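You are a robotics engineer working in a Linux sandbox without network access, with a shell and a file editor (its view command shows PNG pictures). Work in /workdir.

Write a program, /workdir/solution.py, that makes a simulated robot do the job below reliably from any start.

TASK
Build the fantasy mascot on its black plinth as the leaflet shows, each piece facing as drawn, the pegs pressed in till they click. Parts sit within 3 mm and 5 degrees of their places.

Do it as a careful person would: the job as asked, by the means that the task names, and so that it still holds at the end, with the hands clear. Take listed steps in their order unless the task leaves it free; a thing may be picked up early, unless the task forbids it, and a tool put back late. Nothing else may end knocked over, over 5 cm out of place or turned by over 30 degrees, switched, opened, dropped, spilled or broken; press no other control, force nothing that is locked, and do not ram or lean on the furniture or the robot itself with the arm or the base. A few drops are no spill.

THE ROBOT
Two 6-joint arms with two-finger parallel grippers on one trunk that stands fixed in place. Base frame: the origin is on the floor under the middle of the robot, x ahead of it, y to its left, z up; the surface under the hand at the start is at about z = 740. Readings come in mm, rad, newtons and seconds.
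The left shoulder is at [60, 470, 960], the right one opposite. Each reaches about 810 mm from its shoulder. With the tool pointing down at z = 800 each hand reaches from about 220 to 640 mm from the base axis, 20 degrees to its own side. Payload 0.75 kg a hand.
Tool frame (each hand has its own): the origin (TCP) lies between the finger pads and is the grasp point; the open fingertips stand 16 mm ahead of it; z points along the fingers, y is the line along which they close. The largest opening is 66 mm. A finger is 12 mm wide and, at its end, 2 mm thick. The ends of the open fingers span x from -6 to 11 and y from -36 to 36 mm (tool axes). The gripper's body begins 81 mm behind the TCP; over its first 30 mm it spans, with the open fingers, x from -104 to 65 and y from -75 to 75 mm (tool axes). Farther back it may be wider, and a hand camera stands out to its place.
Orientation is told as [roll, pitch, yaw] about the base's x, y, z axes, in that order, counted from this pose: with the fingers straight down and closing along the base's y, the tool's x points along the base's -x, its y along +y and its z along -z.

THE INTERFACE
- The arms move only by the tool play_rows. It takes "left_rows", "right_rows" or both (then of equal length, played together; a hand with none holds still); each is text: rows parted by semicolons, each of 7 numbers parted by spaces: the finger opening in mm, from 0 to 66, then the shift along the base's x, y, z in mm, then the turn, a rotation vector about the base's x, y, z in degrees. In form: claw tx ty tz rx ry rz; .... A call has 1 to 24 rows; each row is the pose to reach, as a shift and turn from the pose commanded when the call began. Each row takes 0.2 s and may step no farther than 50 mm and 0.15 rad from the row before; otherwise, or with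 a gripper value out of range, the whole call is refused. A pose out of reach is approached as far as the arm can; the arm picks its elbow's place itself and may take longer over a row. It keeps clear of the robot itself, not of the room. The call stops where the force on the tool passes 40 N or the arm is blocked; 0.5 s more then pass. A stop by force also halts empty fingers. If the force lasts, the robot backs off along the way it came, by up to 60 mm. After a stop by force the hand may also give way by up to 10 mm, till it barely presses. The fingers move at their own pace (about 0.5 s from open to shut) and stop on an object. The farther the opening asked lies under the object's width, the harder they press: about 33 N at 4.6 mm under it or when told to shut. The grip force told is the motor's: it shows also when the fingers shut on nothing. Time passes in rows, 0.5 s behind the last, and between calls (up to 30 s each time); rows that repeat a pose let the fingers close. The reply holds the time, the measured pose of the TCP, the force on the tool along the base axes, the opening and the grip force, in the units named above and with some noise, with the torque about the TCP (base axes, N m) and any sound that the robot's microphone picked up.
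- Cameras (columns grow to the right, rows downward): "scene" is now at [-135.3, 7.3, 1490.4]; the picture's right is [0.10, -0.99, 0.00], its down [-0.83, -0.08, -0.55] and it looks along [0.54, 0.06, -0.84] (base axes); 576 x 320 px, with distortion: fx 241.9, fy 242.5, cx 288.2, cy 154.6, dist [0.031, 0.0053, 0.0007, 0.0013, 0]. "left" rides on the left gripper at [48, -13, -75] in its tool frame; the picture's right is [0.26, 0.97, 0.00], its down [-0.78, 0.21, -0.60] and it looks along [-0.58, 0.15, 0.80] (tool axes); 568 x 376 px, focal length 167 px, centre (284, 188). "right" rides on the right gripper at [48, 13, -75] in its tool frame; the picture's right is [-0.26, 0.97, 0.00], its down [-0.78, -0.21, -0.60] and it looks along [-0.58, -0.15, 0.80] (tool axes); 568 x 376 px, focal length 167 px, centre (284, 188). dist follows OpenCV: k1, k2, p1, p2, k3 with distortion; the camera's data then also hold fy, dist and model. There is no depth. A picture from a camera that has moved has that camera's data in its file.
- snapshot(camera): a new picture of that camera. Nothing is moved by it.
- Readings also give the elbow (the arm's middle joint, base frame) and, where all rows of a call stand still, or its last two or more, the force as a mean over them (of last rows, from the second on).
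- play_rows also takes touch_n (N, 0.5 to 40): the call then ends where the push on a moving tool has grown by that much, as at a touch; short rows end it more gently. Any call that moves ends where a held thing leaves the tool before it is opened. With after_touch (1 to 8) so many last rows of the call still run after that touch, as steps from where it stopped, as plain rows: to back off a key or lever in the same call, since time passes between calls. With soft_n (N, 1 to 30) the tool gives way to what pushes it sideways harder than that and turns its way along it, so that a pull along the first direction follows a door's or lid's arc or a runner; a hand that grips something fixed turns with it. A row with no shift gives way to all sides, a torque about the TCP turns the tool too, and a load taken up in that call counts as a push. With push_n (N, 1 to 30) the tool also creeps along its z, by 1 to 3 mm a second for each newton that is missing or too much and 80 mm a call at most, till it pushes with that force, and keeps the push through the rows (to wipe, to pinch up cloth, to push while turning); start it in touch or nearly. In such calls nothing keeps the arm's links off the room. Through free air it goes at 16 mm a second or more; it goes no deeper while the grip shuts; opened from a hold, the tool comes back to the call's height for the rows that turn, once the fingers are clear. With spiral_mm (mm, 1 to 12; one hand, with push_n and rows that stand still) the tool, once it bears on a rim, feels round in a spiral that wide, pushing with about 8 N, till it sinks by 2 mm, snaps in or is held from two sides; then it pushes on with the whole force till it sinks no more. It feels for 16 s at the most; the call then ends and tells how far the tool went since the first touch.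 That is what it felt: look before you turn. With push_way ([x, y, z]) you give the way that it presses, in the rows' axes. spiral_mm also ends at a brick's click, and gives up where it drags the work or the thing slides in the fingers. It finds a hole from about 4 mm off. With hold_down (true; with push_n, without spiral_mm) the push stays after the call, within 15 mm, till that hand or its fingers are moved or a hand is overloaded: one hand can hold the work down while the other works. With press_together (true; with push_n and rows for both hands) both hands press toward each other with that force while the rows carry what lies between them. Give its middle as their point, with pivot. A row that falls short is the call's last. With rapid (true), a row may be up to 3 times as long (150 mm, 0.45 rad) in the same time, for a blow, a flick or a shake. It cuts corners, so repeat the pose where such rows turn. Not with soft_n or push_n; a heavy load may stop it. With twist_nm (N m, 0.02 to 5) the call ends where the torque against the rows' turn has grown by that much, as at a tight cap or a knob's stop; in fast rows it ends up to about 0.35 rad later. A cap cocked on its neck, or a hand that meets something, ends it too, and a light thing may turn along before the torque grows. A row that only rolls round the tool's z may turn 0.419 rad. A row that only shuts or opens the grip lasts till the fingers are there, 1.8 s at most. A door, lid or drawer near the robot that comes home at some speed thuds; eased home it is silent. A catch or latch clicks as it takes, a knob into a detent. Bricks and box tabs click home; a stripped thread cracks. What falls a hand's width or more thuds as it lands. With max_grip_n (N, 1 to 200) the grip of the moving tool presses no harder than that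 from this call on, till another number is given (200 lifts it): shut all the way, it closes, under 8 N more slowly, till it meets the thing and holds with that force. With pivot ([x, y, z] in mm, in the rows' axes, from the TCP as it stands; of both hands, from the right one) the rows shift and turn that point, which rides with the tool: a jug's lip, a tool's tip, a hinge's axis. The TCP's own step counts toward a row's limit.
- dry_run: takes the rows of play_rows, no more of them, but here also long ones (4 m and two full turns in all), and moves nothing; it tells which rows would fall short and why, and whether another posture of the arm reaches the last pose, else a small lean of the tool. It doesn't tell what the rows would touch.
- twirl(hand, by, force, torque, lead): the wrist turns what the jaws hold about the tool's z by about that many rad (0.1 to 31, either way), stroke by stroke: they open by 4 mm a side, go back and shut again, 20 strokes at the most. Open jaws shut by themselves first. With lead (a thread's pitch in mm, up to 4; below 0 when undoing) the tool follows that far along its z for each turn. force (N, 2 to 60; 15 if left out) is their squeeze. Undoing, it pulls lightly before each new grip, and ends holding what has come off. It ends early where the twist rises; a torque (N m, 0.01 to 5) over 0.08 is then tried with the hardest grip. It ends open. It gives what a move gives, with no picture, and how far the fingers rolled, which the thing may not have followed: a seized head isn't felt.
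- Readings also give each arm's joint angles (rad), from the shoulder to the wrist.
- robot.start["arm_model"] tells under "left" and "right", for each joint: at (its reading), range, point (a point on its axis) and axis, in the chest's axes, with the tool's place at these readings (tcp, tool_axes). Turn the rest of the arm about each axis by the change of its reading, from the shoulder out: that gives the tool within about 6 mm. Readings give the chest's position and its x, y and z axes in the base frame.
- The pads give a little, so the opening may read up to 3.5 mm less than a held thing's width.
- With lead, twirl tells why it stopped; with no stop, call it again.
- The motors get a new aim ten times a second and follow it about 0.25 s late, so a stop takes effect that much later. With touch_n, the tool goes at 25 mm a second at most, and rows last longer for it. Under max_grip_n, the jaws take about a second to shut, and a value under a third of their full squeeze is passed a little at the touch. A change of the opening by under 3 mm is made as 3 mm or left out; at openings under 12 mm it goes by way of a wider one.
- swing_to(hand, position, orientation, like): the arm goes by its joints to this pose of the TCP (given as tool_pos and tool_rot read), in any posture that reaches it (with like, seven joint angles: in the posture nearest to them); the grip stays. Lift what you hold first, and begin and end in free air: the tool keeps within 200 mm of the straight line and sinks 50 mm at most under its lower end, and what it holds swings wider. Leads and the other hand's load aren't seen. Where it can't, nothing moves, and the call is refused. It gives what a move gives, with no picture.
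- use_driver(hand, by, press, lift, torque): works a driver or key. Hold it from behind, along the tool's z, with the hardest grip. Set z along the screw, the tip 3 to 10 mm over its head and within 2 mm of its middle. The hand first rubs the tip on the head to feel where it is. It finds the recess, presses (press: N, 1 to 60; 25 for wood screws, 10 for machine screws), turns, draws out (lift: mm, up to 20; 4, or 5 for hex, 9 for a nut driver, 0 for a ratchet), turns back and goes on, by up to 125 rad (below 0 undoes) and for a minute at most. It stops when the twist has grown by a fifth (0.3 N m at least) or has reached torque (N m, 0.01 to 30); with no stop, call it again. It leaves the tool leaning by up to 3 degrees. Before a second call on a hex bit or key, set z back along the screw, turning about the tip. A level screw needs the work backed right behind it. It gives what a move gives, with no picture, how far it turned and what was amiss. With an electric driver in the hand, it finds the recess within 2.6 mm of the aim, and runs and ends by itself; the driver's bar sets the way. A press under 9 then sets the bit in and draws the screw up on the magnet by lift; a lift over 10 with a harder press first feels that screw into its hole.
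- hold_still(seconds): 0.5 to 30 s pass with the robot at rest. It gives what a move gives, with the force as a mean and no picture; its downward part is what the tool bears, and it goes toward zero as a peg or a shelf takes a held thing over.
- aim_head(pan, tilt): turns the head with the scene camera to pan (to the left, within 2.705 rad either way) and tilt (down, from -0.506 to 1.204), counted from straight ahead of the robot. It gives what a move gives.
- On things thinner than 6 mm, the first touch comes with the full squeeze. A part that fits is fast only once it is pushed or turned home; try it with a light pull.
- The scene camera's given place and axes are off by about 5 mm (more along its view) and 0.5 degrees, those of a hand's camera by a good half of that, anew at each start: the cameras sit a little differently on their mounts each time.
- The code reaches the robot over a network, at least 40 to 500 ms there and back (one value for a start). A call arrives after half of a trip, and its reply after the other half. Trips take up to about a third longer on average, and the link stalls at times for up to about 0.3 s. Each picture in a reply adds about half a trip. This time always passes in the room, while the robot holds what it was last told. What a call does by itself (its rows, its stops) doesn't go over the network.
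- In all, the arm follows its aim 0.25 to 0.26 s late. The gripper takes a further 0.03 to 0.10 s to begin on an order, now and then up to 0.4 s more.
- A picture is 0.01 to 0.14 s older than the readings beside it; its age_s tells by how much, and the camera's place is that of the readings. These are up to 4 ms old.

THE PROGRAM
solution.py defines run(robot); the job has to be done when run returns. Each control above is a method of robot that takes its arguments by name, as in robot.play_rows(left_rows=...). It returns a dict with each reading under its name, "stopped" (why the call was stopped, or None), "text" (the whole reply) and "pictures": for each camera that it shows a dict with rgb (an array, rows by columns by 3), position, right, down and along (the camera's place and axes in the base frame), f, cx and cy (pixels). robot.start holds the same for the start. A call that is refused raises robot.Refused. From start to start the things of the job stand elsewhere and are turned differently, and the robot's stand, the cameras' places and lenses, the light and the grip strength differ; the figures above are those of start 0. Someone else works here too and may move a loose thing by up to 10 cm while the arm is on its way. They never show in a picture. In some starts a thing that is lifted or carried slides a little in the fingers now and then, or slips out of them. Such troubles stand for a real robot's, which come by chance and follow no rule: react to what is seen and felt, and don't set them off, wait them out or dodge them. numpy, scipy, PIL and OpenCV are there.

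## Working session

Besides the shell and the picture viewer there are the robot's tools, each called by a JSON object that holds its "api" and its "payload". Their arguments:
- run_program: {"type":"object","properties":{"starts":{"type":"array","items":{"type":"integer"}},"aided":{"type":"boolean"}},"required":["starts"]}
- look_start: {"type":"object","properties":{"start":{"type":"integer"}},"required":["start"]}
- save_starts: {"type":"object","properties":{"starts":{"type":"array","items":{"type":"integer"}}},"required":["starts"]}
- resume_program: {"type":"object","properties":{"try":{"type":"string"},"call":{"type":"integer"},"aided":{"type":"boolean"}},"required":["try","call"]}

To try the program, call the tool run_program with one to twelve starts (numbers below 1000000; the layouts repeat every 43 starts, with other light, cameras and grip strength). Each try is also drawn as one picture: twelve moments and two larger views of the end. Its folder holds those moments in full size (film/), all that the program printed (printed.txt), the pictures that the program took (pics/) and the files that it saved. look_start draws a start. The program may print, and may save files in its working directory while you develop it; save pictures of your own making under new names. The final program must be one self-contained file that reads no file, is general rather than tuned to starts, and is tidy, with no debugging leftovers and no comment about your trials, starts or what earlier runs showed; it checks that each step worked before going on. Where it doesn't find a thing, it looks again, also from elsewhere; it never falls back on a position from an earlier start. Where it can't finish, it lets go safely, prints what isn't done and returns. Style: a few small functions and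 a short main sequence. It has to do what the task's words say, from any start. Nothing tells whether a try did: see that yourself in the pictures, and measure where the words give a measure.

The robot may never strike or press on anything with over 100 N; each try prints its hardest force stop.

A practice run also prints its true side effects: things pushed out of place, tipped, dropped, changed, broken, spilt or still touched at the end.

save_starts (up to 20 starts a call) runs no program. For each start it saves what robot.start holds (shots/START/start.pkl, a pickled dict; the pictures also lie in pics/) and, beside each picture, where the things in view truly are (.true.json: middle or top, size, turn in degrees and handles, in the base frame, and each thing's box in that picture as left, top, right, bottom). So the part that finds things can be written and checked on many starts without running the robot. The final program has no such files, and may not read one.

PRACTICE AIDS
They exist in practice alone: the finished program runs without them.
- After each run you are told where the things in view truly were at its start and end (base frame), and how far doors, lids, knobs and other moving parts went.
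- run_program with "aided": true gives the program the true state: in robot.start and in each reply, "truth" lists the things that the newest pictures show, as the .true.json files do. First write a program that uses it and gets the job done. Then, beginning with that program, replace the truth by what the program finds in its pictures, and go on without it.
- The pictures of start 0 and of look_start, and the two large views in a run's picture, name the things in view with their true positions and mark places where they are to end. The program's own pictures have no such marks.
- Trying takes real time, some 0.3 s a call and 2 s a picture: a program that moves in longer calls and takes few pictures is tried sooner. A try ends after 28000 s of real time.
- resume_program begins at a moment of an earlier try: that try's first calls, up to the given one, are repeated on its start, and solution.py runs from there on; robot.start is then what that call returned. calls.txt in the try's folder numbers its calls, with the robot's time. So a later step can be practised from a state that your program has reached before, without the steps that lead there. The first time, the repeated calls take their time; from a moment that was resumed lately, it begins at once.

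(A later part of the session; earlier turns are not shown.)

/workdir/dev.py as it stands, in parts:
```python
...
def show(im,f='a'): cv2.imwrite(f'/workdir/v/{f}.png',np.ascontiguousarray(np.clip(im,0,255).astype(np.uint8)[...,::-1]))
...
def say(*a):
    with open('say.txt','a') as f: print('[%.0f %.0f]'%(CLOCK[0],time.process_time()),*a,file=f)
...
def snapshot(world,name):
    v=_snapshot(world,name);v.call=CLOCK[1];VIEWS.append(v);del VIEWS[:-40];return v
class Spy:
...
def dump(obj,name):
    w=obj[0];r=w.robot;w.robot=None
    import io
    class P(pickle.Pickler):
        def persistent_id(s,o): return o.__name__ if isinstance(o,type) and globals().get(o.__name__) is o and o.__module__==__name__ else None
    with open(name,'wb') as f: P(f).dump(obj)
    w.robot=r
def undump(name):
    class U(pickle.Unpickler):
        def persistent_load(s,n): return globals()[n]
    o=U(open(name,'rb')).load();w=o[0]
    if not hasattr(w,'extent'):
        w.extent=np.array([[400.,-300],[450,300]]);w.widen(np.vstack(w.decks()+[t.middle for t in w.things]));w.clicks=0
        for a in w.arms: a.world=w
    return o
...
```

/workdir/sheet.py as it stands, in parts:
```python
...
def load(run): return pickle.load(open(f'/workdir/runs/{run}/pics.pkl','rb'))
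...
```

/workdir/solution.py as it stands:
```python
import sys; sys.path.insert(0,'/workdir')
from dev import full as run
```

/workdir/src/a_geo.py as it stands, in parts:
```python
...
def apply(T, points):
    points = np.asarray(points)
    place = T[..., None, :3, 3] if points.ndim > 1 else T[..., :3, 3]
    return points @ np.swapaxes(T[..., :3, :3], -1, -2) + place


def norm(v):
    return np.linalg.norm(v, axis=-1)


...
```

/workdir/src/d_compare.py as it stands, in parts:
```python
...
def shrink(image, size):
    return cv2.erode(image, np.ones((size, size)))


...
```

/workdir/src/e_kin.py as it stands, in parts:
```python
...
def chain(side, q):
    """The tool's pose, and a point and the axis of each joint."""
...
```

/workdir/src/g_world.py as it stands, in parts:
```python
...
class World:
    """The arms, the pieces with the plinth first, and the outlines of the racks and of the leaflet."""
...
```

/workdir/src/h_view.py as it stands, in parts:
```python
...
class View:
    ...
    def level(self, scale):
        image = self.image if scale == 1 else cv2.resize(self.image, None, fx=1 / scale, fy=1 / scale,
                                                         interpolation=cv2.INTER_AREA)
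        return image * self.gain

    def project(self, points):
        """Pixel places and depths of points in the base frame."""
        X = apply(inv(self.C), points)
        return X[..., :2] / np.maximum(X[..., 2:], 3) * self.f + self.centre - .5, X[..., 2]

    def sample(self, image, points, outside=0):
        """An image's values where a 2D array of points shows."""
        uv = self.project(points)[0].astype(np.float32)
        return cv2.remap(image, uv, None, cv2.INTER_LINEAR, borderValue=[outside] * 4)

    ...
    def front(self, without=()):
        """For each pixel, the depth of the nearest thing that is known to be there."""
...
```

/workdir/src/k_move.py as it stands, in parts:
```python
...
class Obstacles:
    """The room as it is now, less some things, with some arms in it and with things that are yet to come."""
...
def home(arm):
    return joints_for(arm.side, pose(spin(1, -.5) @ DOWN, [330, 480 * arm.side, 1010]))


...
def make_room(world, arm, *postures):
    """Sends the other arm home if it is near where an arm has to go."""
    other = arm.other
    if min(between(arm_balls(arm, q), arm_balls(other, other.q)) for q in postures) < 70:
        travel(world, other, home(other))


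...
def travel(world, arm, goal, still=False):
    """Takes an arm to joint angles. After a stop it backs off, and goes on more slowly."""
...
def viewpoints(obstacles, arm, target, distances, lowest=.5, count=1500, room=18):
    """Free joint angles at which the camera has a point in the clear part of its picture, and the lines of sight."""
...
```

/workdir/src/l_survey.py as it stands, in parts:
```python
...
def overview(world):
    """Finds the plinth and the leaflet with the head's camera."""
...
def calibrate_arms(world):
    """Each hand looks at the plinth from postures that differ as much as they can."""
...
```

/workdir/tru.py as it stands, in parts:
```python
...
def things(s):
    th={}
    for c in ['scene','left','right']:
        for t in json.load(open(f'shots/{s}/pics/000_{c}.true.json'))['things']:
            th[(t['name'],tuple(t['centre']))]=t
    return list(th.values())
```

```bash
cd /workdir; cat src/i_find.py src/m_search.py
```

```text
# ---------------------------------------------------------------- finding the plinth, the leaflet and the racks

RANDOM = np.random.default_rng(0)
REACH = np.array([[140., -635.], [800., 635.]])
LEAN = .5
RACKS = np.array([[140, 211], [211, 140], [221, 221]])
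# The leaflet's brightness in squares of 20 mm.
LEAFLET = ('755555655666699999999', '788767776887688868988', '888878778866899889989', '764486668646875789789',
           '734674447655876688569', '788876787667665577688', '688768876887687877888', '887887878856897989799',
           '886887578747896988699', '887886468877785787588', '676678877788766567778', '886888833688860122007',
           '864888852588832222217', '874788842388850122107', '766778866777775555557')


def upright(places, z):
    """Poses for rows of x, y and yaw."""
    places = np.asarray(places, float)
    return pose(spin(2, places[..., 2]), np.concatenate([places[..., :2], np.full_like(places[..., :1], z)], -1))


def likeness(view, image, points, values, poses):
    """Correlation of a flat pattern with the picture; the image's last channel tells where it may be used."""
    scores = []
    for i in range(0, len(poses), 2000):
        seen = view.sample(image, apply(poses[i:i + 2000], points))
        seen, used = seen[..., :-1], seen[..., -1:]
        a, b = ((c - (c * used).sum(1, keepdims=True) / (used.sum(1, keepdims=True) + 1)) * used for c in (seen, values))
        total = (a * b).sum((1, 2)) / np.sqrt((a * a).sum((1, 2)) * (b * b).sum((1, 2)) + 1)
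        scores.append(total * np.sqrt(used.mean((1, 2))))
    return np.concatenate(scores)


def find_flat(view, points, values, z, low, high, count):
    """The best pose of a pattern that stands at height z, within bounds on x, y and yaw, and its score."""
    image = view.level(1) if values.shape[1] == 3 else view.level(1).mean(2)
    sigma = 6 * view.f / max(view.project(np.r_[np.add(low, high)[:2] / 2, z])[1], 100)
    free = view.front(view.world.things) > 100
    image = np.dstack([blur(image, max(sigma - .7, .5)), free]).astype(np.float32)
    places = RANDOM.uniform(low, high, (count, 3))
    for spread in (1, .6, .3, .15, 0):
        scores = likeness(view, image, points, values.astype(np.float32), upright(places, z))
        best = places[np.argsort(-scores)[:40]]
        places = np.r_[best, np.repeat(best, 12, 0) + RANDOM.normal(size=(480, 3)) * spread * np.array([8, 8, .08])]
    return upright(best[0], z), scores.max()


def find_plinth(view, near=None):
    points, _, colours = cloud('plinth', 9.)
    if near is None:
        return find_flat(view, points, colours, DECK, [*REACH[0], -np.pi], [*REACH[1], np.pi], 40000)
    place, leeway = np.r_[near[:2, 3], np.arctan2(near[1, 0], near[0, 0])], np.array([60, 60, .2])
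    return find_flat(view, points, colours, DECK, place - leeway, place + leeway, 800)


def find_leaflet(view):
    """The pose of the leaflet's lower edge, with x leading away from its face."""
    up, left = np.mgrid[290:0:-20, 200:-201:-20].reshape(2, -1)
    points = np.c_[up * np.sin(LEAN), left, up * np.cos(LEAN)]
    values = 25. * np.array([list(row) for row in LEAFLET], int).reshape(-1, 1)
    return find_flat(view, points, values, TABLE + 2, [400, -500, -.5], [1000, 500, .5], 20000)


def leaflet_corners(T):
    profile = np.array([[-6, 0, -5], [200, 0, -5], [305 * np.sin(LEAN) - 6, 0, 272], [200, 0, 272]])
    return apply(T, np.r_[profile + [0, 218, 0], profile - [0, 218, 0]])


def table_grid(step, z):
    x, y = np.mgrid[REACH[0, 0]:REACH[1, 0]:step, REACH[0, 1]:REACH[1, 1]:step]
    return np.dstack([x, y, np.full_like(x, z)])


def vivid(image):
    hue, saturation, value = cv2.split(cv2.cvtColor(image, cv2.COLOR_RGB2HSV))
    least = np.where((hue > 20) & (hue < 55), .6, .3)
    return ((saturation > least) & (saturation * value > 20)).astype(np.uint8)


def wooden(image):
    hue, saturation, value = cv2.split(cv2.cvtColor(image, cv2.COLOR_RGB2HSV))
    return (hue > 18) & (hue < 46) & (saturation > .17) & (saturation < .58) & (value > 60)


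def settle_rack(views, images, middle, sides, yaw):
    """The corners of a rack, moved to where its wood ends in the pictures."""
    halves = np.tile(RACKS[norm(RACKS - sides).argmin()] / 2, 2)
    R = spin(2, yaw + np.linspace(-.05, .05, 21)[:, None] + np.arange(4) * np.pi / 2)
    outward, along = np.add.outer(halves, np.arange(-13, 14)), np.outer(np.roll(halves, 1), np.linspace(-.85, .85, 16))
    edges = middle + np.einsum('tsij,soaj->tsoai', R, np.stack(np.broadcast_arrays(outward[..., None], along[:, None], 0), -1))
    votes = 0
    for view, image in zip(views, images):
        facing = R[10, :, :, 0] @ (view.C[:3, 3] - middle) > halves
        points = edges - np.outer(facing, (DECK - TABLE) * UP)[:, None, None]
        warmth, free = view.sample(image, points.reshape(-1, 16, 3)).T.swapaxes(1, 2).reshape(2, *points.shape[:-1])
        free = (free[:, :, 2:] * free[:, :, :-2] > .9) & (view.project(points[:, :, :1])[1] > 50)
        votes += ((warmth[:, :, :-2] - warmth[:, :, 2:]) * free).sum(-1)
    votes = votes[:, :2] + votes[:, 2:, ::-1]
    best = votes.max(2).sum(1).argmax()
    corners = np.array([[1, 1], [-1, 1], [-1, -1], [1, -1]]) * halves[:2] + votes[best].argmax(1) - 12
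    return middle + corners @ R[best, 0, :, :2].T


def find_racks(views):
    """Outlines of the areas at the racks' height that are wood in the pictures."""
    grid, images = table_grid(2., DECK), []
    wood, other = np.zeros((2,) + grid.shape[:2], np.float32)
    for view in views:
        image = blur(view.level(1), 1)
        free = (view.front(view.world.things) > 100) & (grow(vivid(image), 3) == 0)
        images.append(np.dstack([(image[..., 0] - image[..., 2]) / (image.sum(2) + 20), free]).astype(np.float32))
        shares = view.sample(np.dstack([wooden(image) & free, free]).astype(np.float32), grid)
        shares *= (view.project(grid)[1] > 50)[..., None]
        wood, other = wood + shares[..., 0], other + shares[..., 1] - shares[..., 0]
    mask = ((wood > 1.5) & (other < .25 * wood)).astype(np.uint8)
    mask = grow(shrink(shrink(grow(mask, 5), 5), 9), 9)
    racks = []
    for contour in cv2.findContours(mask.T.copy(), cv2.RETR_EXTERNAL, cv2.CHAIN_APPROX_NONE)[0]:
        if cv2.contourArea(contour) > 2500:
            middle, sides, degrees = cv2.minAreaRect(2 * contour)
            racks.append(settle_rack(views, images, np.r_[middle + REACH[0], DECK], sides, np.radians(degrees)))
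    return racks


# ---------------------------------------------------------------- calibration

Sighting = namedtuple('Sighting', 'view thing seen whiten')


def sighting(view, thing, grains=(3, 3, 1, 1)):
    """A thing's pose in one camera's frame, with the matrix that scales its errors; None if it doesn't match."""
    before = thing.T
    result = fit([[thing]], [view], [(20, .2)], grains, sway=(.35, .002))
    seen, thing.T = inv(view.C) @ thing.T, before
    if result.misfit[0] < .35 and result.pixels[0] > 300:
        to_middle = adjoint(inv(result.frames[0]) @ view.C @ seen)
        return Sighting(view, thing, seen, np.linalg.inv(np.linalg.cholesky(result.covariance[:6, :6])) @ to_middle)


def calibrate(world, sightings):
    """Finds the joint offsets, camera mounts and poses of things that agree best with the sightings."""
    things = list(dict.fromkeys(s.thing for s in sightings))
    starts = [thing.T for thing in things]
    expected = np.tile([.015] * 3 + [.035] * 3 + [1.8] * 3 + [.004] * 3, 2)

    def errors(x):
        for arm, values in zip(world.arms, (x[:24] * expected).reshape(2, 2, 6)):
            arm.offset, arm.mount = values
        for thing, T, step in zip(things, starts, x[24:].reshape(-1, 6) * [1, 1, 1, .01, .01, .01]):
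            thing.T = T @ step_pose(step)
        out = [x[:24], (world.plinth.T[2] - [0, 0, 1, DECK])[[0, 1, 3]] / [.005, .005, 2]]
        for s in sightings:
            s.view.recalibrate()
            error = s.whiten @ step_of(inv(s.view.C @ s.seen) @ s.thing.T)
            out.append(error / (1 + error @ error / 40) ** .25)
        return np.concatenate(out)

    known = np.concatenate([np.r_[arm.offset, arm.mount] for arm in world.arms]) / expected
    result = least_squares(errors, np.r_[known, np.zeros(6 * len(things))], method='lm', ftol=1e-4)
    return norm(errors(result.x)[27:].reshape(-1, 6))
# ---------------------------------------------------------------- finding the pieces

PAINTS = ('purple', 'pink', 'yellow', 'orange', 'teal', 'green', 'red', 'blue')
STOCK = {'front leg': 2, 'hind leg': 2, 'spine': 5}
# Ground colour, size of its patch and kinds, in the order of the search.
SORTS = (('teal', 30, ['body']), ('green', 18, ['head']), ('pink', 18, ['left wing', 'right wing']),
         ('yellow', 14, ['neck']), ('orange', 14, ['hind leg']), ('pink', 14, ['tail']), ('purple', 14, ['front leg']),
         ('orange', 10, ['flame']), ('yellow', 8, ['spine']), ('blue', 10, ['left ear', 'right ear']),
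         ('red', 10, ['left horn', 'right horn']))


def lacking(world, kind):
    return STOCK.get(kind, 1) - sum(thing.kind == kind for thing in world.things)


def tint(colours):
    """Colours without their brightness."""
    colours = np.asarray(colours, np.float32)
    return colours / (colours.sum(-1, keepdims=True) + 20)


class Mask:
    """What a view shows of coloured things that are not yet accounted for."""

    def __init__(self, view):
        world = view.world
        self.view, self.front = view, view.front(world.things)
        self.open = self.front.copy()
        for thing in world.things[1:]:
            self.account_for(thing)
        painted = [box((-98, -70), (-17, 17), [0]), box((-70, -27), (-32, 32), [0]), box((16, 59), (-32, 32), [0])]
        eye = apply(inv(world.plinth.T), view.C[:3, 3])
        painted += [box([np.sign(eye[0]) * 105], (-57, 57), (2, -24))] * int(abs(eye[0]) > 105)
        painted += [box((-107, 107), [np.sign(eye[1]) * 55], (2, -24))] * int(abs(eye[1]) > 55)
        for corners in [apply(world.plinth.T, area) for area in painted] + [leaflet_corners(world.leaflet)]:
            view.fill(self.open, corners, 0)
        image = view.level(1)
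        mask = vivid(blur(image, .6))
        self.paint = shrink(grow(mask, 5), 5)
        self.paint[mask > 0] = norm(tint(image[mask > 0])[:, None] - tint([COLOUR[p] for p in PAINTS])).argmin(1) + 2

    def account_for(self, thing):
        depth = np.full_like(self.front, 1e4)
        self.view.cover(depth, thing)
        self.open[depth < 1e4] = 0
        np.minimum(self.front, depth, out=self.front)

    def shows(self, points):
        """Which points lie in the open, and the paint that shows there: 0 for none, 1 for a dull one."""
        uv, depth = self.view.project(points)
        h, w = self.open.shape
        u, v = np.moveaxis(np.clip(uv.round(), 0, [w - 1, h - 1]).astype(int), -1, 0)
        return (depth > 30) & (u % (w - 1) > 0) & (v % (h - 1) > 0) & (self.open[v, u] > depth - 3), self.paint[v, u]

    def maps(self):
        """The distance from the patches with its slope, and their tints."""
        patches, mask = np.minimum(self.paint, 1), (self.paint > 1).astype(np.float32)
        outside, inside = (cv2.distanceTransform(m, cv2.DIST_L2, 3) for m in (1 - patches, patches))
        gap = blur(outside - inside + patches - .5, .8)
        tints = tint(blur(self.view.level(1) * mask[..., None], 2) / (blur(mask, 2)[..., None] + .01))
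        return np.dstack([gap, *np.gradient(gap)[::-1]]).astype(np.float32), tints


def paint_shares(masks, points):
    """For points in the room, how well the views agree that they are coloured, and on which paint."""
    hits = np.zeros((len(points), len(PAINTS) + 2), np.float32)
    for mask in masks:
        rays = mask.view.C[:3, 3] - points
        i = np.flatnonzero(norm(rays) < np.minimum(420, 2 * rays[:, 2]))
        seen, paint = mask.shows(points[i])
        hits[i[seen], paint[seen]] += 1
    looks = hits.sum(1) + .3
    return (looks > 2) * (1 - (hits[:, 0] + .3) / looks), hits[:, 2:] / looks[:, None]


def find_clutter(world, masks):
    """Points that are coloured in nearly all views and that have support."""
    points, grid = [], table_grid(3., TABLE)
    heights = np.min([(grid @ planes[:, :3].T + planes[:, 3]).max(-1) for planes in world.blocks()], 0)
    support, decks = heights > 5, heights < 5
    for z in range(745, 860, 7):
        grid[..., 2] = z
        tested = support | decks if DECK < z < DECK + 15 else support & (~decks | (z > DECK))
        solid = np.zeros(grid.shape[:2], np.uint8)
        solid[tested] = paint_shares(masks, grid[tested])[0] > .6
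        points.append(grid[solid > 0])
        support = support if z < 750 else grow(solid, 7) > 0
    return np.vstack(points)


def densest(points, shares, size):
    """The middle of the strongest patch of about a size among weighted points, and its strength."""
    if not shares.any():
        return None, 0
    picks = points[RANDOM.choice(len(points), 150, p=shares / shares.sum())]
    for _ in range(3):
        pull = np.exp(-cdist(picks, points[shares > 0], 'sqeuclidean') / (2 * size ** 2)) * shares[shares > 0]
        picks = pull @ points[shares > 0] / (pull.sum(1, keepdims=True) + 1e-9)
    return picks[pull.sum(1).argmax()], pull.sum(1).max()


@lru_cache
def sketch(kind):
    """A few rings of points round a piece's middle, their normals and their mean tints."""
    part = part_of(kind)
    grid = skin(part, np.linspace(0, 1, 28)[:, None], np.linspace(0, part['repeats'], 25)[None] - part['repeats'] / 48)
    points, normals = (a.reshape(27, 24, 3)[[0, 3, 6, 9, 13, 17, 20, 23, 26], ::2].reshape(-1, 3) for a in facets(grid))
    fine, _, colours = cloud(kind, 1.5)
    near = cKDTree(fine).query(points, 40)[1]
    coloured = vivid(colours[None])[0][near][..., None]
    tints = tint((colours[near] * coloured).sum(1) / (coloured.sum(1) + .01))
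    return (points - middle_of(kind)).astype(np.float32), unit(normals).astype(np.float32), tints


@lru_cache
def hull_of(kind):
    points = cloud(kind, 4.)[0] - middle_of(kind)
    return points[ConvexHull(points).vertices]


@lru_cache
def rest_attitudes(kind):
    """Orientations in which a piece can lie or stand."""
    faces = ConvexHull(hull_of(kind)).equations
    ups = [UP]
    for down in faces[np.argsort(-faces[:, 3]), :3]:
        if len(ups) < 6 and max(np.array(ups) @ -down) < .8:
            ups.append(-down)
    lying = [Rotation.align_vectors([UP], [up])[0].as_matrix() for up in ups]
    return (spin(2, np.arange(16) * np.pi / 8)[:, None] @ np.array(lying)).reshape(-1, 3, 3)


def trace(kind, masks, maps, R, p, level):
    """How badly poses of a piece's middle match the coloured patches, and steps toward a better match."""
    points, normals, tints = sketch(kind)
    arms, normals = (a @ np.swapaxes(R, 1, 2).astype(np.float32) for a in (points, normals))
    costs, rows = 0, []
    for mask, (gaps, colours) in zip(masks, maps):
        C = mask.view.C.astype(np.float32)
        rays = arms + (p - C[:3, 3])[:, None].astype(np.float32)
        X = rays @ C[:3, :3]
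        facing = ((rays * normals).sum(2) < 0).reshape(-1, 9, 12)
        rim = (facing & ~(np.roll(facing, 1, 2) & np.roll(facing, -1, 2))).reshape(X.shape[:2])
        depth = np.maximum(X[..., 2:], 5)
        uv = (X[..., :2] / depth * mask.view.f + mask.view.centre - .5).astype(np.float32)
        gap, front, colour = (cv2.remap(a, uv, None, cv2.INTER_LINEAR) for a in (gaps, mask.open, colours))
        seen, slope, gap = front > X[..., 2] - 3, gap[..., 1:], gap[..., 0] * depth[..., 0] / mask.view.f
        gap = np.where(gap > 0, gap, np.minimum(gap + .7, 0) * rim)
        off = np.minimum(((colour - tints) ** 2).sum(2) * 120, 6) * facing.reshape(gap.shape)
        costs += np.where(seen, np.clip(gap, -4, 7) ** 2 + off, 6).mean(1) / len(masks)
        slope = np.dstack([slope, -(slope * X[..., :2] / depth).sum(2)]) @ C[:3, :3].T
        trust = seen * (rim | (gap > 0)) / np.sqrt(1 + (gap / np.where(gap > 0, 6, 3)) ** 2)
        rows.append(np.dstack([slope, np.cross(arms, slope), gap]) * trust[..., None])
    rows = np.concatenate(rows, 1).astype(np.float32)
    H = np.swapaxes(rows, 1, 2) @ rows
    damping = weight(.5, 1 / length_of(kind)) + np.diag([0, 0, 0, 1e9, 1e9, 0]) * level
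    return costs, -np.linalg.solve(H[:, :6, :6] + damping, H[:, :6, 6:])[..., 0]


def guesses(kind, masks, maps, place, level):
    """Poses of a piece near a place that match the patches; with level, only poses of rest."""
    R = rest_attitudes(kind) if level else np.r_[rest_attitudes(kind), Rotation.random(70, RANDOM).as_matrix()]
    p = place + RANDOM.normal(size=(len(R), 3)) * length_of(kind) * .04
    for breadth in (100, 100, 50, 30, 20, 12, 4) if level else (170, 170, 100, 70, 50, 40, 30, 25, 20, 8):
        lowest = p[:, 2] + (R[:, 2] @ hull_of(kind).T).min(1)
        p[:, 2] += np.clip(lowest, TABLE - 2, DECK + 2) - lowest
        costs, steps = trace(kind, masks, maps, R, p, level)
        order, best = np.argsort(costs), []
        while len(order) and len(best) < breadth:
            best.append(order[0])
            order = order[(R[order] * R[order[0]]).sum((1, 2)) < 1 + 2 * np.cos(.35)]
        R, p = turn(1.3 * steps[best, 3:]) @ R[best], p[best] + 1.3 * steps[best, :3]
    return pose(R, p - R @ middle_of(kind))[costs[best] < min(1.5 * costs.min() + 1.5, 8)]


def best_views(masks, place, count):
    """The masks that show a place best: unhidden, near and from different sides; and how near each one is worth."""
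    around = place + box((-20, 0, 20), (-20, 0, 20), (4, 14))
    rays = place - np.array([mask.view.C[:3, 3] for mask in masks])
    worth = np.array([mask.shows(around)[0].mean() ** 2 for mask in masks]) / norm(rays)
    chosen = {}
    while len(chosen) < count and worth.max() > 4e-4:
        chosen[masks[worth.argmax()]] = 1 / worth.max()
        worth = worth * np.minimum(norm(unit(rays) - unit(rays[worth.argmax()])) * 2.5, 1)
    return chosen


def stands_out(thing, masks):
    """Whether a piece rests on something and covers patches that nothing else accounts for."""
    points = apply(thing.T, sketch(thing.kind)[0] * .85 + middle_of(thing.kind))
    shares = [np.mean(np.logical_and(*mask.shows(points))) for mask in masks]
    thing.shares = np.round(shares, 2)  # DEV
    return TABLE - 6 < thing.points(4.)[:, 2].min() < DECK + 5 and max(shares) > .6


def twin(thing):
    """The mirrored kind of piece, lying as nearly as it can like this one."""
    side, name = thing.kind.split()
    flat = np.linalg.svd(sketch(thing.kind)[0], full_matrices=False)[2][2]
    mirror = pose(np.eye(3) - 2 * np.outer(flat, flat), 2 * flat * (flat @ middle_of(thing.kind)))
    return Thing(('left ' if side == 'right' else 'right ') + name, thing.T @ mirror @ np.diag([1, -1, 1, 1]))


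def identify(kinds, masks, place):
    """The piece of one of these kinds that best explains the patch at a place; None if none does."""
    views, fronts, maps = zip(*[(mask.view, mask.front, mask.maps()) for mask in masks])
    things = [Thing(kind, T) for kind in kinds for level in (True, False)
              for T in guesses(kind, masks, maps, place, level)]
    grain = 1 + length_of(kinds[0]) / 80
    for grains, kept in (([1.2] * 3, 3), ([1.2, 1, .8], 1), ([1.2, 1.2, 1, 1, .8, .8], 1)):
        misfits = np.array([fit([[thing]], views, [(10, .3)], grain * np.array(grains), (1.8, .006), fronts).misfit[0]
                            + (not stands_out(thing, masks)) for thing in things])
        say('   ', place.round(), [(things[i].kind, round(float(misfits[i]), 2)) for i in np.argsort(misfits)[:3]]) if kept == 1 else 0  # DEV
        things = [things[i] for i in np.argsort(misfits)[:kept] if misfits[i] < min(.85, misfits.min() + .25)]
        if len(things) == 1 and len(kinds) == 2 and len(grains) == 3:
            things.append(twin(things[0]))
    return things[0] if things and misfits.min() < .4 else None


def look_closely(world, masks, place, size, count=3):
    """Takes pictures of a place till there are enough near ones, and returns the best masks of it."""
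    near = 125 + 2.5 * size
    for _ in range(count):
        good = [mask for mask, worth in best_views(masks, place, count).items() if worth < 1.25 * near]
        if len(good) < count and world.robot:
            sights = [unit(place - mask.view.C[:3, 3]) for mask in good]
            view = look_at(world, world.arms, place, (near - 25, near), sights)
            masks += [Mask(view)] if view else []
    return list(best_views(masks, place, 4))


def take_stock(world, views):
    """Finds the pieces that the world lacks, the large ones first."""
    masks = [Mask(view) for view in views]
    world.clutter = find_clutter(world, masks)
    for paint, size, kinds in 2 * SORTS:
        tried = [np.zeros(3)]
        while any(lacking(world, kind) for kind in kinds) and len(tried) < 4 + STOCK.get(kinds[0], len(kinds)):
            solid, shares = paint_shares(masks, world.clutter)
            world.clutter, shares = world.clutter[solid > .5], shares[solid > .5, PAINTS.index(paint)]
            place, strength = densest(world.clutter, shares * (cdist(world.clutter, tried).min(1) > 1.5 * size), size)
            if strength < 2:
                break
            tried.append(place)
            chosen = look_closely(world, masks, place, size)
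            say(paint, round(strength, 1), np.round(list(best_views(masks, place, 4).values())))  # DEV
            thing = chosen and identify([kind for kind in kinds if lacking(world, kind)], chosen, place)
            if thing:
                world.things.append(thing)
                world.widen(thing.middle[None])
                world.clutter = world.clutter[cKDTree(thing.points()).query(world.clutter)[0] > 6]
                for mask in masks:
                    mask.account_for(thing)
```

```bash
cd /workdir; cat dev.py; cat L; ls runs; ls runs/036_start0 | head -50
```

```text
import glob,pickle,sys,time,os
for _f in sorted(glob.glob(os.environ.get('SRC','/workdir/src')+'/[a-y]_*.py')): exec(compile(open(_f).read(),_f,'exec'))
def show(im,f='a'): cv2.imwrite(f'/workdir/v/{f}.png',np.ascontiguousarray(np.clip(im,0,255).astype(np.uint8)[...,::-1]))
def sheet(ims,n):
    ims=list(ims); ims+=[ims[0]*0]*(-len(ims)%n); return np.vstack([np.hstack(ims[i:i+n]) for i in range(0,len(ims),n)])
def crop(im,c,r,out):
    s=out/(2*r); M=np.array([[s,0,out/2-s*c[0]],[0,s,out/2-s*c[1]]]); return cv2.warpAffine(im,M,(out,out),flags=cv2.INTER_CUBIC)
np.set_printoptions(precision=3,suppress=True,linewidth=170)
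LOG=[];MOVES=[];VIEWS=[]
def say(*a):
    with open('say.txt','a') as f: print('[%.0f %.0f]'%(CLOCK[0],time.process_time()),*a,file=f)
CLOCK=[0,0]
def note_move(arm,way,still): MOVES.append((arm.name,np.array(way),arm.aim,arm.q,arm.offset,arm.trim,still,arm.load and arm.load.kind,CLOCK[0]))
_snapshot=snapshot
def snapshot(world,name):
    v=_snapshot(world,name);v.call=CLOCK[1];VIEWS.append(v);del VIEWS[:-40];return v
class Spy:
    def __init__(s,r): s.r=r;s.start=r.start;s.Refused=r.Refused
    def __getattr__(s,n):
        def call(**k):
            o=getattr(s.r,n)(**k);CLOCK[1]+=1
            if 't' in o: CLOCK[0]=o['t']
            odd=[l for l in o.get('text','').split('\n') if l and not l.startswith(('t:','left_','right_','chest','stops so far','head pan','left joints','right joints'))]
            odd=[l for l in odd if n!='snapshot' or 'heard' in l]
            if odd and n!='dry_run': say('   TEXT',CLOCK[1],n,odd)
            return o
        return call
def dump(obj,name):
    w=obj[0];r=w.robot;w.robot=None
    import io
    class P(pickle.Pickler):
        def persistent_id(s,o): return o.__name__ if isinstance(o,type) and globals().get(o.__name__) is o and o.__module__==__name__ else None
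    with open(name,'wb') as f: P(f).dump(obj)
    w.robot=r
def undump(name):
    class U(pickle.Unpickler):
        def persistent_load(s,n): return globals()[n]
    o=U(open(name,'rb')).load();w=o[0]
    if not hasattr(w,'extent'):
        w.extent=np.array([[400.,-300],[450,300]]);w.widen(np.vstack(w.decks()+[t.middle for t in w.things]));w.clicks=0
        for a in w.arms: a.world=w
    return o
NAME={'front leg':'front leg','big hind leg':'hind leg','ruffed neck':'neck','curved tail':'tail','tail flame':'flame','back spine':'spine','mascot head':'head','mascot body':'body','mascot plinth':'plinth'}
def describe(t):
    p=cloud(t.kind,2.)[0];c=apply(t.T,(p.min(0)+p.max(0))/2)
    return '%s %s yaw %.0f tilt %.0f low %.1f'%(t.kind,c.round(1),np.degrees(np.arctan2(t.T[1,0],t.T[0,0])),np.degrees(np.arccos(np.clip(t.T[2,2],-1,1))),t.points()[:,2].min())
def overlay(v,t,size=200,pad=1.):
    v.hook=lambda L:(L['image'],L['expected']*(.5+.5*L['free'][...,None]));o=compare(v,v.front([t]),cloud(t.kind,v.step(t,.6)),inv(v.C)@t.T,1,t.kind!='plinth');v.hook=None
    if o is None: return [np.zeros((size,size,3),np.uint8)]*2
    h,w=o[0].shape[:2];return [crop(np.clip(a*1.3,0,255).astype(np.uint8),(w/2,h/2),max(h,w)/2*pad,size) for a in o[:2]]
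def change(A,B):
    d=step_of(inv(A)@B);return '%s mm %s deg'%(d[:3].round(1),np.degrees(d[3:]).round(1))
def ncalls(run): return int([l for l in open(f'/workdir/runs/{run}/calls.txt') if l.strip()][-1].split()[0].strip(':.'))
def revive(path,robot):
    w=undump(path)[0];w.robot=Spy(robot)
    for a in w.arms: a.astray=False;a.note(robot.start)
    return w
def shots(views,things,name,size=260):
    ims=[]
    for v in views:
        ims.append(cv2.resize(v.image,(size*568//376,size)))
        for t in things: ims+=overlay(v,t,size)
    n=len(ims)//len(views);im=np.vstack([np.hstack(ims[i:i+n]) for i in range(0,len(ims),n)]);cv2.imwrite(name+'.png',np.ascontiguousarray(im[...,::-1]))
def topmap(w,s=1.):
    im=np.full((int(560*s),int(1300*s),3),200,np.uint8)
    P=lambda p:np.stack([(650-p[...,1])*s,(720-p[...,0])*s],-1).astype(np.int32)
    for d in w.decks(): cv2.fillConvexPoly(im,P(d),(150,130,100))
    cv2.polylines(im,[P(leaflet_corners(w.leaflet)[[0,1,5,4]])],True,(0,0,0))
    pts=np.vstack([t.points(1.) for t in w.things]);col=np.vstack([cloud(t.kind,1.)[2] for t in w.things]);o=np.argsort(pts[:,2])
    u=P(pts[o]);ok=(u>=0).all(1)&(u<im.shape[1::-1]).all(1);im[u[ok,1],u[ok,0]]=col[o][ok]
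    u=P(w.clutter);ok=(u>=0).all(1)&(u<im.shape[1::-1]).all(1);im[u[ok,1],u[ok,0]]=(255,0,0)
    return im
def tell(g): return 'cost %.1f at %s z %s y %s w %.0f p %.0f wedge %.2f'%(g.cost[0],apply(g.G[0],np.array([4,0,10.])).round(0),g.G[0,:3,2].round(2),g.G[0,:3,1].round(2),g.width[0],g.passage[0],g.wedge[0])
def report(w,thing,seat,missing):
    hosts=hosts_of(w,seat);keep=[t.T for t in [thing]+hosts]
    r=fit([[thing],hosts],both_views(w),[(2,.05),(2,.01)],(1.4,1,1,.7,.7))
    say('SEATED' if missing>=0 else 'NO SNAP %d'%missing,seat.kind,r.misfit,r.pixels,change(goal_of(w,seat),thing.T),(inv(hosts[0].T)@thing.T)[:3,3].round(1))
    for t,T in zip([thing]+hosts,keep): t.T=T
def underside(w,arm):
    t=arm.load;n=3000
    R=spin(2,RANDOM.uniform(-3.2,3.2,n))@turn(RANDOM.normal(size=(n,3))*(.3 if t.kind in('body','head') else 1))@arm.tool[:3,:3]
    T=pose(R,[400,60*arm.side,1040]);q=joints_for(arm.side,T);down=-(T@arm.grip)[:,:3,2]
    best=q[np.argmax(np.minimum(slack(q),.2)*10+down@[0,-arm.side*.8,0])]
    make_room(w,arm,best);travel(w,arm,best,still=True);o=arm.other;old=[];out=[]
    for k in range(4):
        q,sight=viewpoints(Obstacles(w,[],[arm]),o,apply(t.T,joint_of(t.kind)),(100,150),-1.3,30000)
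        c=-4*sight@t.T[:3,2]+sum(5*np.maximum(.5-norm(sight-s),0) for s in old);i=np.argmin(c);old.append(sight[i])
        travel(w,o,q[i],still=True);V=both_views(w);fit_load(arm,V);out.append((V,t.T))
    dump((w,out),'under_%s.pkl'%t.kind);travel(w,o,home(o))
def trouble_dump(w,e):
    import traceback
    say('TROUBLE',CLOCK[1],e,[f.name for f in traceback.extract_tb(e.__traceback__)]);dump((w,MOVES[-40:],VIEWS[-14:]),'trouble_%d.pkl'%CLOCK[1])
def full(robot):
    try: run(robot)
    finally:
        if VIEWS: dump((VIEWS[-1].world,MOVES,VIEWS),'state.pkl')
#!/bin/bash
# L [run] [pattern]: brief log
r=$(ls -d /workdir/runs/${1:-*}* | tail -1); grep -E -v "${2:-    off|  measure|    press|  watch}" $r/say.txt | cut -c1-210
002_start1
005_start0
006_start0
006_start1
007_start0
008_start0
008_start4
009_start17
009_start8
010_start0
011_start0
011_start17
011_start39
011_start5
012_start0
012_start1
013_start2
014_start0
014_start5
015_start13
015_start17
015_start19
015_start2
015_start23
015_start29
015_start32
015_start39
015_start8
015_start9
016_start39
016_start8
017_start17
017_start19
017_start29
017_start32
017_start5
017_start9
018_start19
019_start0
020_start9
021_start9
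022_start9
023_start9
024_start9
025_start9
026_start9
027_start9
028_start9
029_start9
030_start19
031_start19
032_start19
033_start19
034_start19
035_start0
035_start19
036_start0
036_start19
calls.txt
ck1_225.pkl
ck2_302.pkl
ck3_359.pkl
ck4_466.pkl
ck4_620.pkl
ck_survey_175.pkl
film
film.png
pics
printed.txt
say.txt
solution.py
state.pkl
trouble_423.pkl
trouble_560.pkl
trouble_591.pkl
trouble_597.pkl
trouble_602.pkl
trouble_607.pkl
trouble_612.pkl
trouble_617.pkl
```

```bash
cd /workdir; ls v | head -80; ls runs/002_start1 runs/002_start1/pics runs/005_start0/pics runs/006_start0/pics runs/007_start0/pics | head -120; ls pics | head
```

```text
a.png
b.png
runs/002_start1:
pics

runs/002_start1/pics:
000_left.json
000_left.png
000_right.json
000_right.png
000_scene.json
000_scene.png

runs/005_start0/pics:
000_left.json
000_left.png
000_right.json
000_right.png
000_scene.json
000_scene.png
002_left.json
002_left.png
009_left.json
009_left.png
010_scene.json
010_scene.png

runs/006_start0/pics:
000_left.json
000_left.png
000_right.json
000_right.png
000_scene.json
000_scene.png

runs/007_start0/pics:
000_left.json
000_left.png
000_right.json
000_right.png
000_scene.json
000_scene.png
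005_scene.json
005_scene.png
007_left.json
007_left.png
009_left.json
009_left.png
012_left.json
012_left.png
```

View /workdir/start0/pics/000_scene.png

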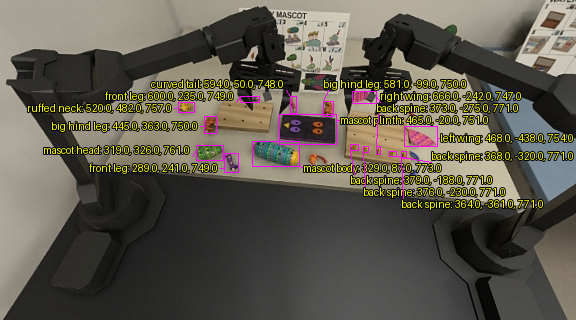

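```bash
cd /workdir; cat > t.py <<'E'
import glob,json,numpy as np
out=[]
for f in glob.glob('runs/*/pics/*_left.json')+glob.glob('runs/*/pics/*_right.json'):
    d=json.load(open(f))
    if 'position' not in d: continue
    p=np.array(d['position']);a=np.array(d['along'])
    if a[0]>.5 and p[0]>450 and abs(p[1])<250: out.append((round(p[0]),f,p.round(),a.round(2)))
for o in sorted(out,key=lambda o:-o[0])[:30]: print(o)
E
python3 t.py
```

```text
(596, 'runs/010_start0/pics/093_left.json', array([596., 104., 927.]), array([ 0.96, -0.02,  0.28]))
(596, 'runs/008_start0/pics/369_right.json', array([ 596., -231.,  845.]), array([ 0.9 , -0.06, -0.43]))
(594, 'runs/031_start19/pics/403_left.json', array([594., 171., 870.]), array([ 0.52,  0.21, -0.83]))
(593, 'runs/035_start19/pics/451_left.json', array([593., 210., 880.]), array([ 0.6 ,  0.2 , -0.77]))
(589, 'runs/035_start19/pics/422_left.json', array([589., 217., 869.]), array([ 0.58,  0.19, -0.79]))
(585, 'runs/035_start19/pics/424_left.json', array([585., 230., 868.]), array([ 0.54,  0.14, -0.83]))
(575, 'runs/035_start19/pics/449_left.json', array([575., 216., 891.]), array([ 0.76,  0.11, -0.64]))
(573, 'runs/036_start19/pics/144_left.json', array([573., 138., 894.]), array([ 0.5 ,  0.61, -0.61]))
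(572, 'runs/035_start19/pics/447_left.json', array([572., 211., 877.]), array([ 0.72,  0.19, -0.66]))
(570, 'runs/009_start17/pics/346_right.json', array([ 570., -153.,  836.]), array([ 0.67, -0.53, -0.52]))
(567, 'runs/036_start19/pics/142_left.json', array([567., 126., 891.]), array([ 0.56,  0.65, -0.52]))
(567, 'runs/035_start0/pics/112_right.json', array([ 567., -148.,  901.]), array([ 0.62, -0.7 , -0.35]))
(565, 'runs/008_start0/pics/128_left.json', array([565., 217., 864.]), array([ 0.5 ,  0.57, -0.65]))
(564, 'runs/009_start17/pics/352_right.json', array([ 564., -213.,  832.]), array([ 0.73,  0.53, -0.42]))
(558, 'runs/035_start19/pics/440_left.json', array([558., 192., 892.]), array([ 0.58,  0.11, -0.81]))
(558, 'runs/036_start19/pics/140_left.json', array([558., 103., 886.]), array([ 0.57,  0.73, -0.38]))
(558, 'runs/009_start17/pics/350_right.json', array([ 558., -207.,  832.]), array([ 0.87,  0.27, -0.41]))
(557, 'runs/035_start19/pics/442_left.json', array([557., 185., 889.]), array([ 0.65,  0.12, -0.75]))
(556, 'runs/017_start19/pics/144_left.json', array([556., 128., 880.]), array([ 0.77,  0.51, -0.39]))
(556, 'runs/009_start17/pics/363_right.json', array([ 556., -187.,  845.]), array([ 0.8 ,  0.07, -0.59]))
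(554, 'runs/009_start17/pics/370_right.json', array([554., -81., 865.]), array([ 0.54, -0.48, -0.69]))
(551, 'runs/035_start19/pics/445_left.json', array([551., 174., 875.]), array([ 0.65,  0.21, -0.73]))
(551, 'runs/036_start0/pics/142_left.json', array([551., 169., 876.]), array([ 0.58,  0.66, -0.47]))
(551, 'runs/017_start17/pics/137_left.json', array([551.,  78., 876.]), array([ 0.54,  0.43, -0.72]))
(551, 'runs/009_start17/pics/381_right.json', array([ 551., -147.,  845.]), array([ 0.7 ,  0.65, -0.3 ]))
(550, 'runs/035_start19/pics/418_left.json', array([550., 202., 874.]), array([ 0.73, -0.03, -0.68]))
(550, 'runs/009_start17/pics/342_right.json', array([ 550., -169.,  839.]), array([ 0.9 , -0.06, -0.43]))
(549, 'runs/035_start19/pics/405_left.json', array([549., 243., 880.]), array([ 0.8 , -0.06, -0.6 ]))
(548, 'runs/035_start19/pics/407_left.json', array([548., 226., 871.]), array([ 0.86, -0.05, -0.5 ]))
(546, 'runs/009_start17/pics/339_right.json', array([ 546., -159.,  838.]), array([ 0.88, -0.26, -0.4 ]))
```

```bash
cd /workdir; cat > t.py <<'E'
from dev import *
import json
w=undump('runs/036_start0/ck_survey_175.pkl')[0]
print(w.leaflet)
for f in sorted(glob.glob('runs/010_start0/pics/*_left.json')+glob.glob('runs/010_start0/pics/*_right.json')):
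    d=json.load(open(f));print(f,np.round(d['position']),np.round(d['along'],2))
E
python3 t.py | cut -c1-150 | head -40
```

```text
[[  1.     -0.008   0.    686.744]
 [  0.008   1.      0.     84.465]
 [  0.      0.      1.    742.   ]
 [  0.      0.      0.      1.   ]]
runs/010_start0/pics/000_left.json [ 227.   74. 1128.] [ 0.57  0.16 -0.8 ]
runs/010_start0/pics/000_right.json [ 271. -136. 1112.] [ 0.57 -0.16 -0.81]
runs/010_start0/pics/086_left.json [391.  55. 926.] [ 0.77 -0.59 -0.25]
runs/010_start0/pics/087_left.json [391.  55. 926.] [ 0.77 -0.59 -0.25]
runs/010_start0/pics/088_left.json [391.  55. 926.] [ 0.77 -0.59 -0.25]
runs/010_start0/pics/089_left.json [391.  55. 926.] [ 0.77 -0.59 -0.25]
runs/010_start0/pics/090_left.json [391.  55. 926.] [ 0.77 -0.59 -0.25]
runs/010_start0/pics/091_left.json [391.  55. 926.] [ 0.77 -0.59 -0.25]
runs/010_start0/pics/093_left.json [596. 104. 927.] [ 0.96 -0.02  0.28]
```

```bash
cd /workdir; cat > exp.py <<'E'
from dev import *
def run(robot):
    robot=Spy(robot);w=World(robot);overview(w);calibrate_arms(w)
    old=undump('/workdir/runs/036_start0/ck_survey_175.pkl')[0];w.things+=old.things[1:];w.racks=old.racks;w.extent=old.extent
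    n=w.leaflet[:3,:3]@[np.cos(LEAN),0,-np.sin(LEAN)];out=[]
    for up,lefts in ((225,(150,50,-50,-150)),(140,(-150,-50,50,150)),(55,(150,50,-50,-150))):
        for left in lefts:
            p=apply(w.leaflet,np.array([up*np.sin(LEAN),left,up*np.cos(LEAN)]));opts=[]
            for arm in w.arms:
                q,s=viewpoints(Obstacles(w),arm,p,(95,170),-.3,60000,10)
                d=norm((chain(arm.side,q)[0]@arm.lens)[:,:3,3]-p);c=d/np.maximum(s@n,.1)**2
                opts+=[(c[i],arm,q[i]) for i in np.argsort(c)[:3]]
            for c,arm,q in sorted(opts,key=lambda o:o[0]):
                try:
                    make_room(w,arm,q);travel(w,arm,q,still=True);out.append((up,left,snapshot(w,arm.name)));say(up,left,c,arm.name);break
                except Trouble as e: say(e)
    dump((w,out),'leaf.pkl')
    for arm in w.arms: travel(w,arm,home(arm))
E
echo 'from exp import run' > solution.py
```

```text
(no output)
```

{"api": "run_program", "payload": {"starts": [0]}}

```text
start 0: the program crashed; ended at 0 s after 0 calls; force stops 0; side effects: none; picture: runs/037_start0/film.png
truly, at the start (base frame, mm): mascot plinth middle [465.0, -20.0, 751.0], turned -90.0 degrees; mascot body middle [329.0, 87.0, 773.0], turned 78.0 degrees; front leg middle [600.0, 235.0, 749.0], turned -2.0 degrees; front leg middle [289.0, 241.0, 749.0], turned 121.0 degrees; big hind leg middle [445.0, 363.0, 750.0], turned 91.0 degrees; big hind leg middle [581.0, -99.0, 750.0], turned -99.0 degrees; back spine middle [379.0, -188.0, 771.0], turned -95.0 degrees; back spine middle [376.0, -230.0, 771.0], turned 85.0 degrees; back spine middle [373.0, -275.0, 771.0], turned -5.0 degrees; back spine middle [368.0, -320.0, 771.0], turned -95.0 degrees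; back spine middle [364.0, -361.0, 771.0], turned 85.0 degrees; ruffed neck middle [520.0, 482.0, 757.0], turned 104.0 degrees; curved tail middle [594.0, 50.0, 748.0], turned 87.0 degrees; left wing middle [468.0, -438.0, 754.0], turned -52.0 degrees; right wing middle [666.0, -242.0, 747.0], turned 178.0 degrees; mascot head middle [319.0, 326.0, 761.0], turned 117.0 degrees
truly, at the end (base frame, mm): mascot plinth middle [465.0, -20.0, 751.0], turned -90.0 degrees; mascot body middle [329.0, 87.0, 773.0], turned 78.0 degrees; front leg middle [600.0, 235.0, 749.0], turned -2.0 degrees; front leg middle [289.0, 241.0, 749.0], turned 121.0 degrees; big hind leg middle [445.0, 363.0, 750.0], turned 91.0 degrees; big hind leg middle [581.0, -99.0, 750.0], turned -99.0 degrees; back spine middle [379.0, -188.0, 771.0], turned -95.0 degrees; back spine middle [376.0, -230.0, 771.0], turned 85.0 degrees; back spine middle [373.0, -275.0, 771.0], turned -5.0 degrees; back spine middle [368.0, -320.0, 771.0], turned -95.0 degrees; back spine middle [364.0, -361.0, 771.0], turned 85.0 degrees; ruffed neck middle [520.0, 482.0, 757.0], turned 104.0 degrees; curved tail middle [594.0, 50.0, 748.0], turned 87.0 degrees; left wing middle [468.0, -438.0, 754.0], turned -52.0 degrees; right wing middle [666.0, -242.0, 747.0], turned 178.0 degrees; mascot head middle [319.0, 326.0, 761.0], turned 117.0 degrees
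Traceback (most recent call last):
  File "solution.py", line 1, in <module>
    from exp import run
ModuleNotFoundError: No module named 'exp'
```

```bash
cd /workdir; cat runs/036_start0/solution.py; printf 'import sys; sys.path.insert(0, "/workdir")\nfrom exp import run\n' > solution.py
```

```text
import sys; sys.path.insert(0,'/workdir')
from dev import full as run
```

{"api": "run_program", "payload": {"starts": [0]}}

```text
start 0: the program ran to its end; ended at 170 s after 73 calls; force stops 1, the hardest at 40 N; side effects: none; picture: runs/038_start0/film.png
truly, at the start (base frame, mm): mascot plinth middle [465.0, -20.0, 751.0], turned -90.0 degrees; mascot body middle [329.0, 87.0, 773.0], turned 78.0 degrees; front leg middle [600.0, 235.0, 749.0], turned -2.0 degrees; front leg middle [289.0, 241.0, 749.0], turned 121.0 degrees; big hind leg middle [445.0, 363.0, 750.0], turned 91.0 degrees; big hind leg middle [581.0, -99.0, 750.0], turned -99.0 degrees; back spine middle [379.0, -188.0, 771.0], turned -95.0 degrees; back spine middle [376.0, -230.0, 771.0], turned 85.0 degrees; back spine middle [373.0, -275.0, 771.0], turned -5.0 degrees; back spine middle [368.0, -320.0, 771.0], turned -95.0 degrees; back spine middle [364.0, -361.0, 771.0], turned 85.0 degrees; ruffed neck middle [520.0, 482.0, 757.0], turned 104.0 degrees; curved tail middle [594.0, 50.0, 748.0], turned 87.0 degrees; left wing middle [468.0, -438.0, 754.0], turned -52.0 degrees; right wing middle [666.0, -242.0, 747.0], turned 178.0 degrees; mascot head middle [319.0, 326.0, 761.0], turned 117.0 degrees
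truly, at the end (base frame, mm): mascot plinth middle [465.0, -20.0, 751.0], turned -90.0 degrees; mascot body middle [329.0, 87.0, 773.0], turned 78.0 degrees; front leg middle [600.0, 235.0, 749.0], turned -2.0 degrees; front leg middle [289.0, 241.0, 749.0], turned 121.0 degrees; big hind leg middle [445.0, 363.0, 750.0], turned 91.0 degrees; big hind leg middle [581.0, -99.0, 750.0], turned -99.0 degrees; back spine middle [379.0, -188.0, 771.0], turned -95.0 degrees; back spine middle [376.0, -230.0, 771.0], turned 85.0 degrees; back spine middle [373.0, -275.0, 771.0], turned -5.0 degrees; back spine middle [368.0, -320.0, 771.0], turned -95.0 degrees; back spine middle [364.0, -361.0, 771.0], turned 85.0 degrees; ruffed neck middle [520.0, 482.0, 757.0], turned 104.0 degrees; curved tail middle [594.0, 50.0, 748.0], turned 87.0 degrees; left wing middle [468.0, -438.0, 754.0], turned -52.0 degrees; right wing middle [666.0, -242.0, 747.0], turned 178.0 degrees; mascot head middle [319.0, 326.0, 761.0], turned 117.0 degrees
```

```bash
cd /workdir; cut -c1-200 runs/038_start0/say.txt | tail -22; cat > t.py <<'E'
from dev import *
w,out=undump('runs/038_start0/leaf.pkl')
s=3.
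U,Lf=np.mgrid[297:0:-1/s,210:-210:-1/s]
P=apply(w.leaflet,np.dstack([U*np.sin(LEAN),Lf,U*np.cos(LEAN)]))
n=w.leaflet[:3,:3]@[np.cos(LEAN),0,-np.sin(LEAN)]
best=np.zeros(U.shape);im=np.zeros(U.shape+(3,),np.float32)
for up,left,v in out:
    uv,z=v.project(P);uv=uv.astype(np.float32)
    a=cv2.remap(v.level(1),uv,None,cv2.INTER_CUBIC)
    free=v.sample(shrink(v.front(),9),P)>z-15
    p=apply(w.leaflet,np.array([up*np.sin(LEAN),left,up*np.cos(LEAN)]))
    q=free/(norm(P-p)+10)
    im[q>best]=a[q>best];best=np.maximum(q,best)
show(im*1.1)
E
python3 t.py
```

```text
[71 6] calibration [1.6 1.2 0.9 1.1 1.7 2.5 1.4 2.6 1.5 1.  1.3 1.9 0.9 0.7] [(array([-0.007,  0.003, -0.002, -0.018,  0.043, -0.036]), array([-0.71 , -0.019,  0.407,  0.004, -0.001,  0.   ])), (array
 [ -1.      0.012  -0.002 -14.299]
 [ -0.002   0.      1.    762.197]
 [  0.      0.      0.      1.   ]]
[75 6] 225 150 110.60265906370493 left
[84 6] 225 50 116.94727564072822 left
[97 7] 225 -50 159.32553262541532 left
[102 7] 225 -150 137.93202418884024 right
[115 7] 140 -150 124.91109821497332 right
[118 7] 140 -50 137.4508755230127 left
[122 8] 140 50 112.76230023008053 left
[131 8]    TEXT 57 play_rows ['stopped in row 11 (left hand): the force on the tool passed its limit at 40 N (the readings are from after the stop); the commanded pose is now the measured one']
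[131 8] CUT ['stopped in row 11 (left hand): the force on the tool passed its limit at 40 N (the readings are from after the stop); the commanded pose is now the measured one']
[137 8] 140 150 108.3939509668847 left
[144 9] 55 150 108.05447569081134 left
[148 10] 55 50 108.26807629440958 left
[151 10] 55 -50 135.12865667056252 left
[162 10] 55 -150 116.90238450882877 right
```

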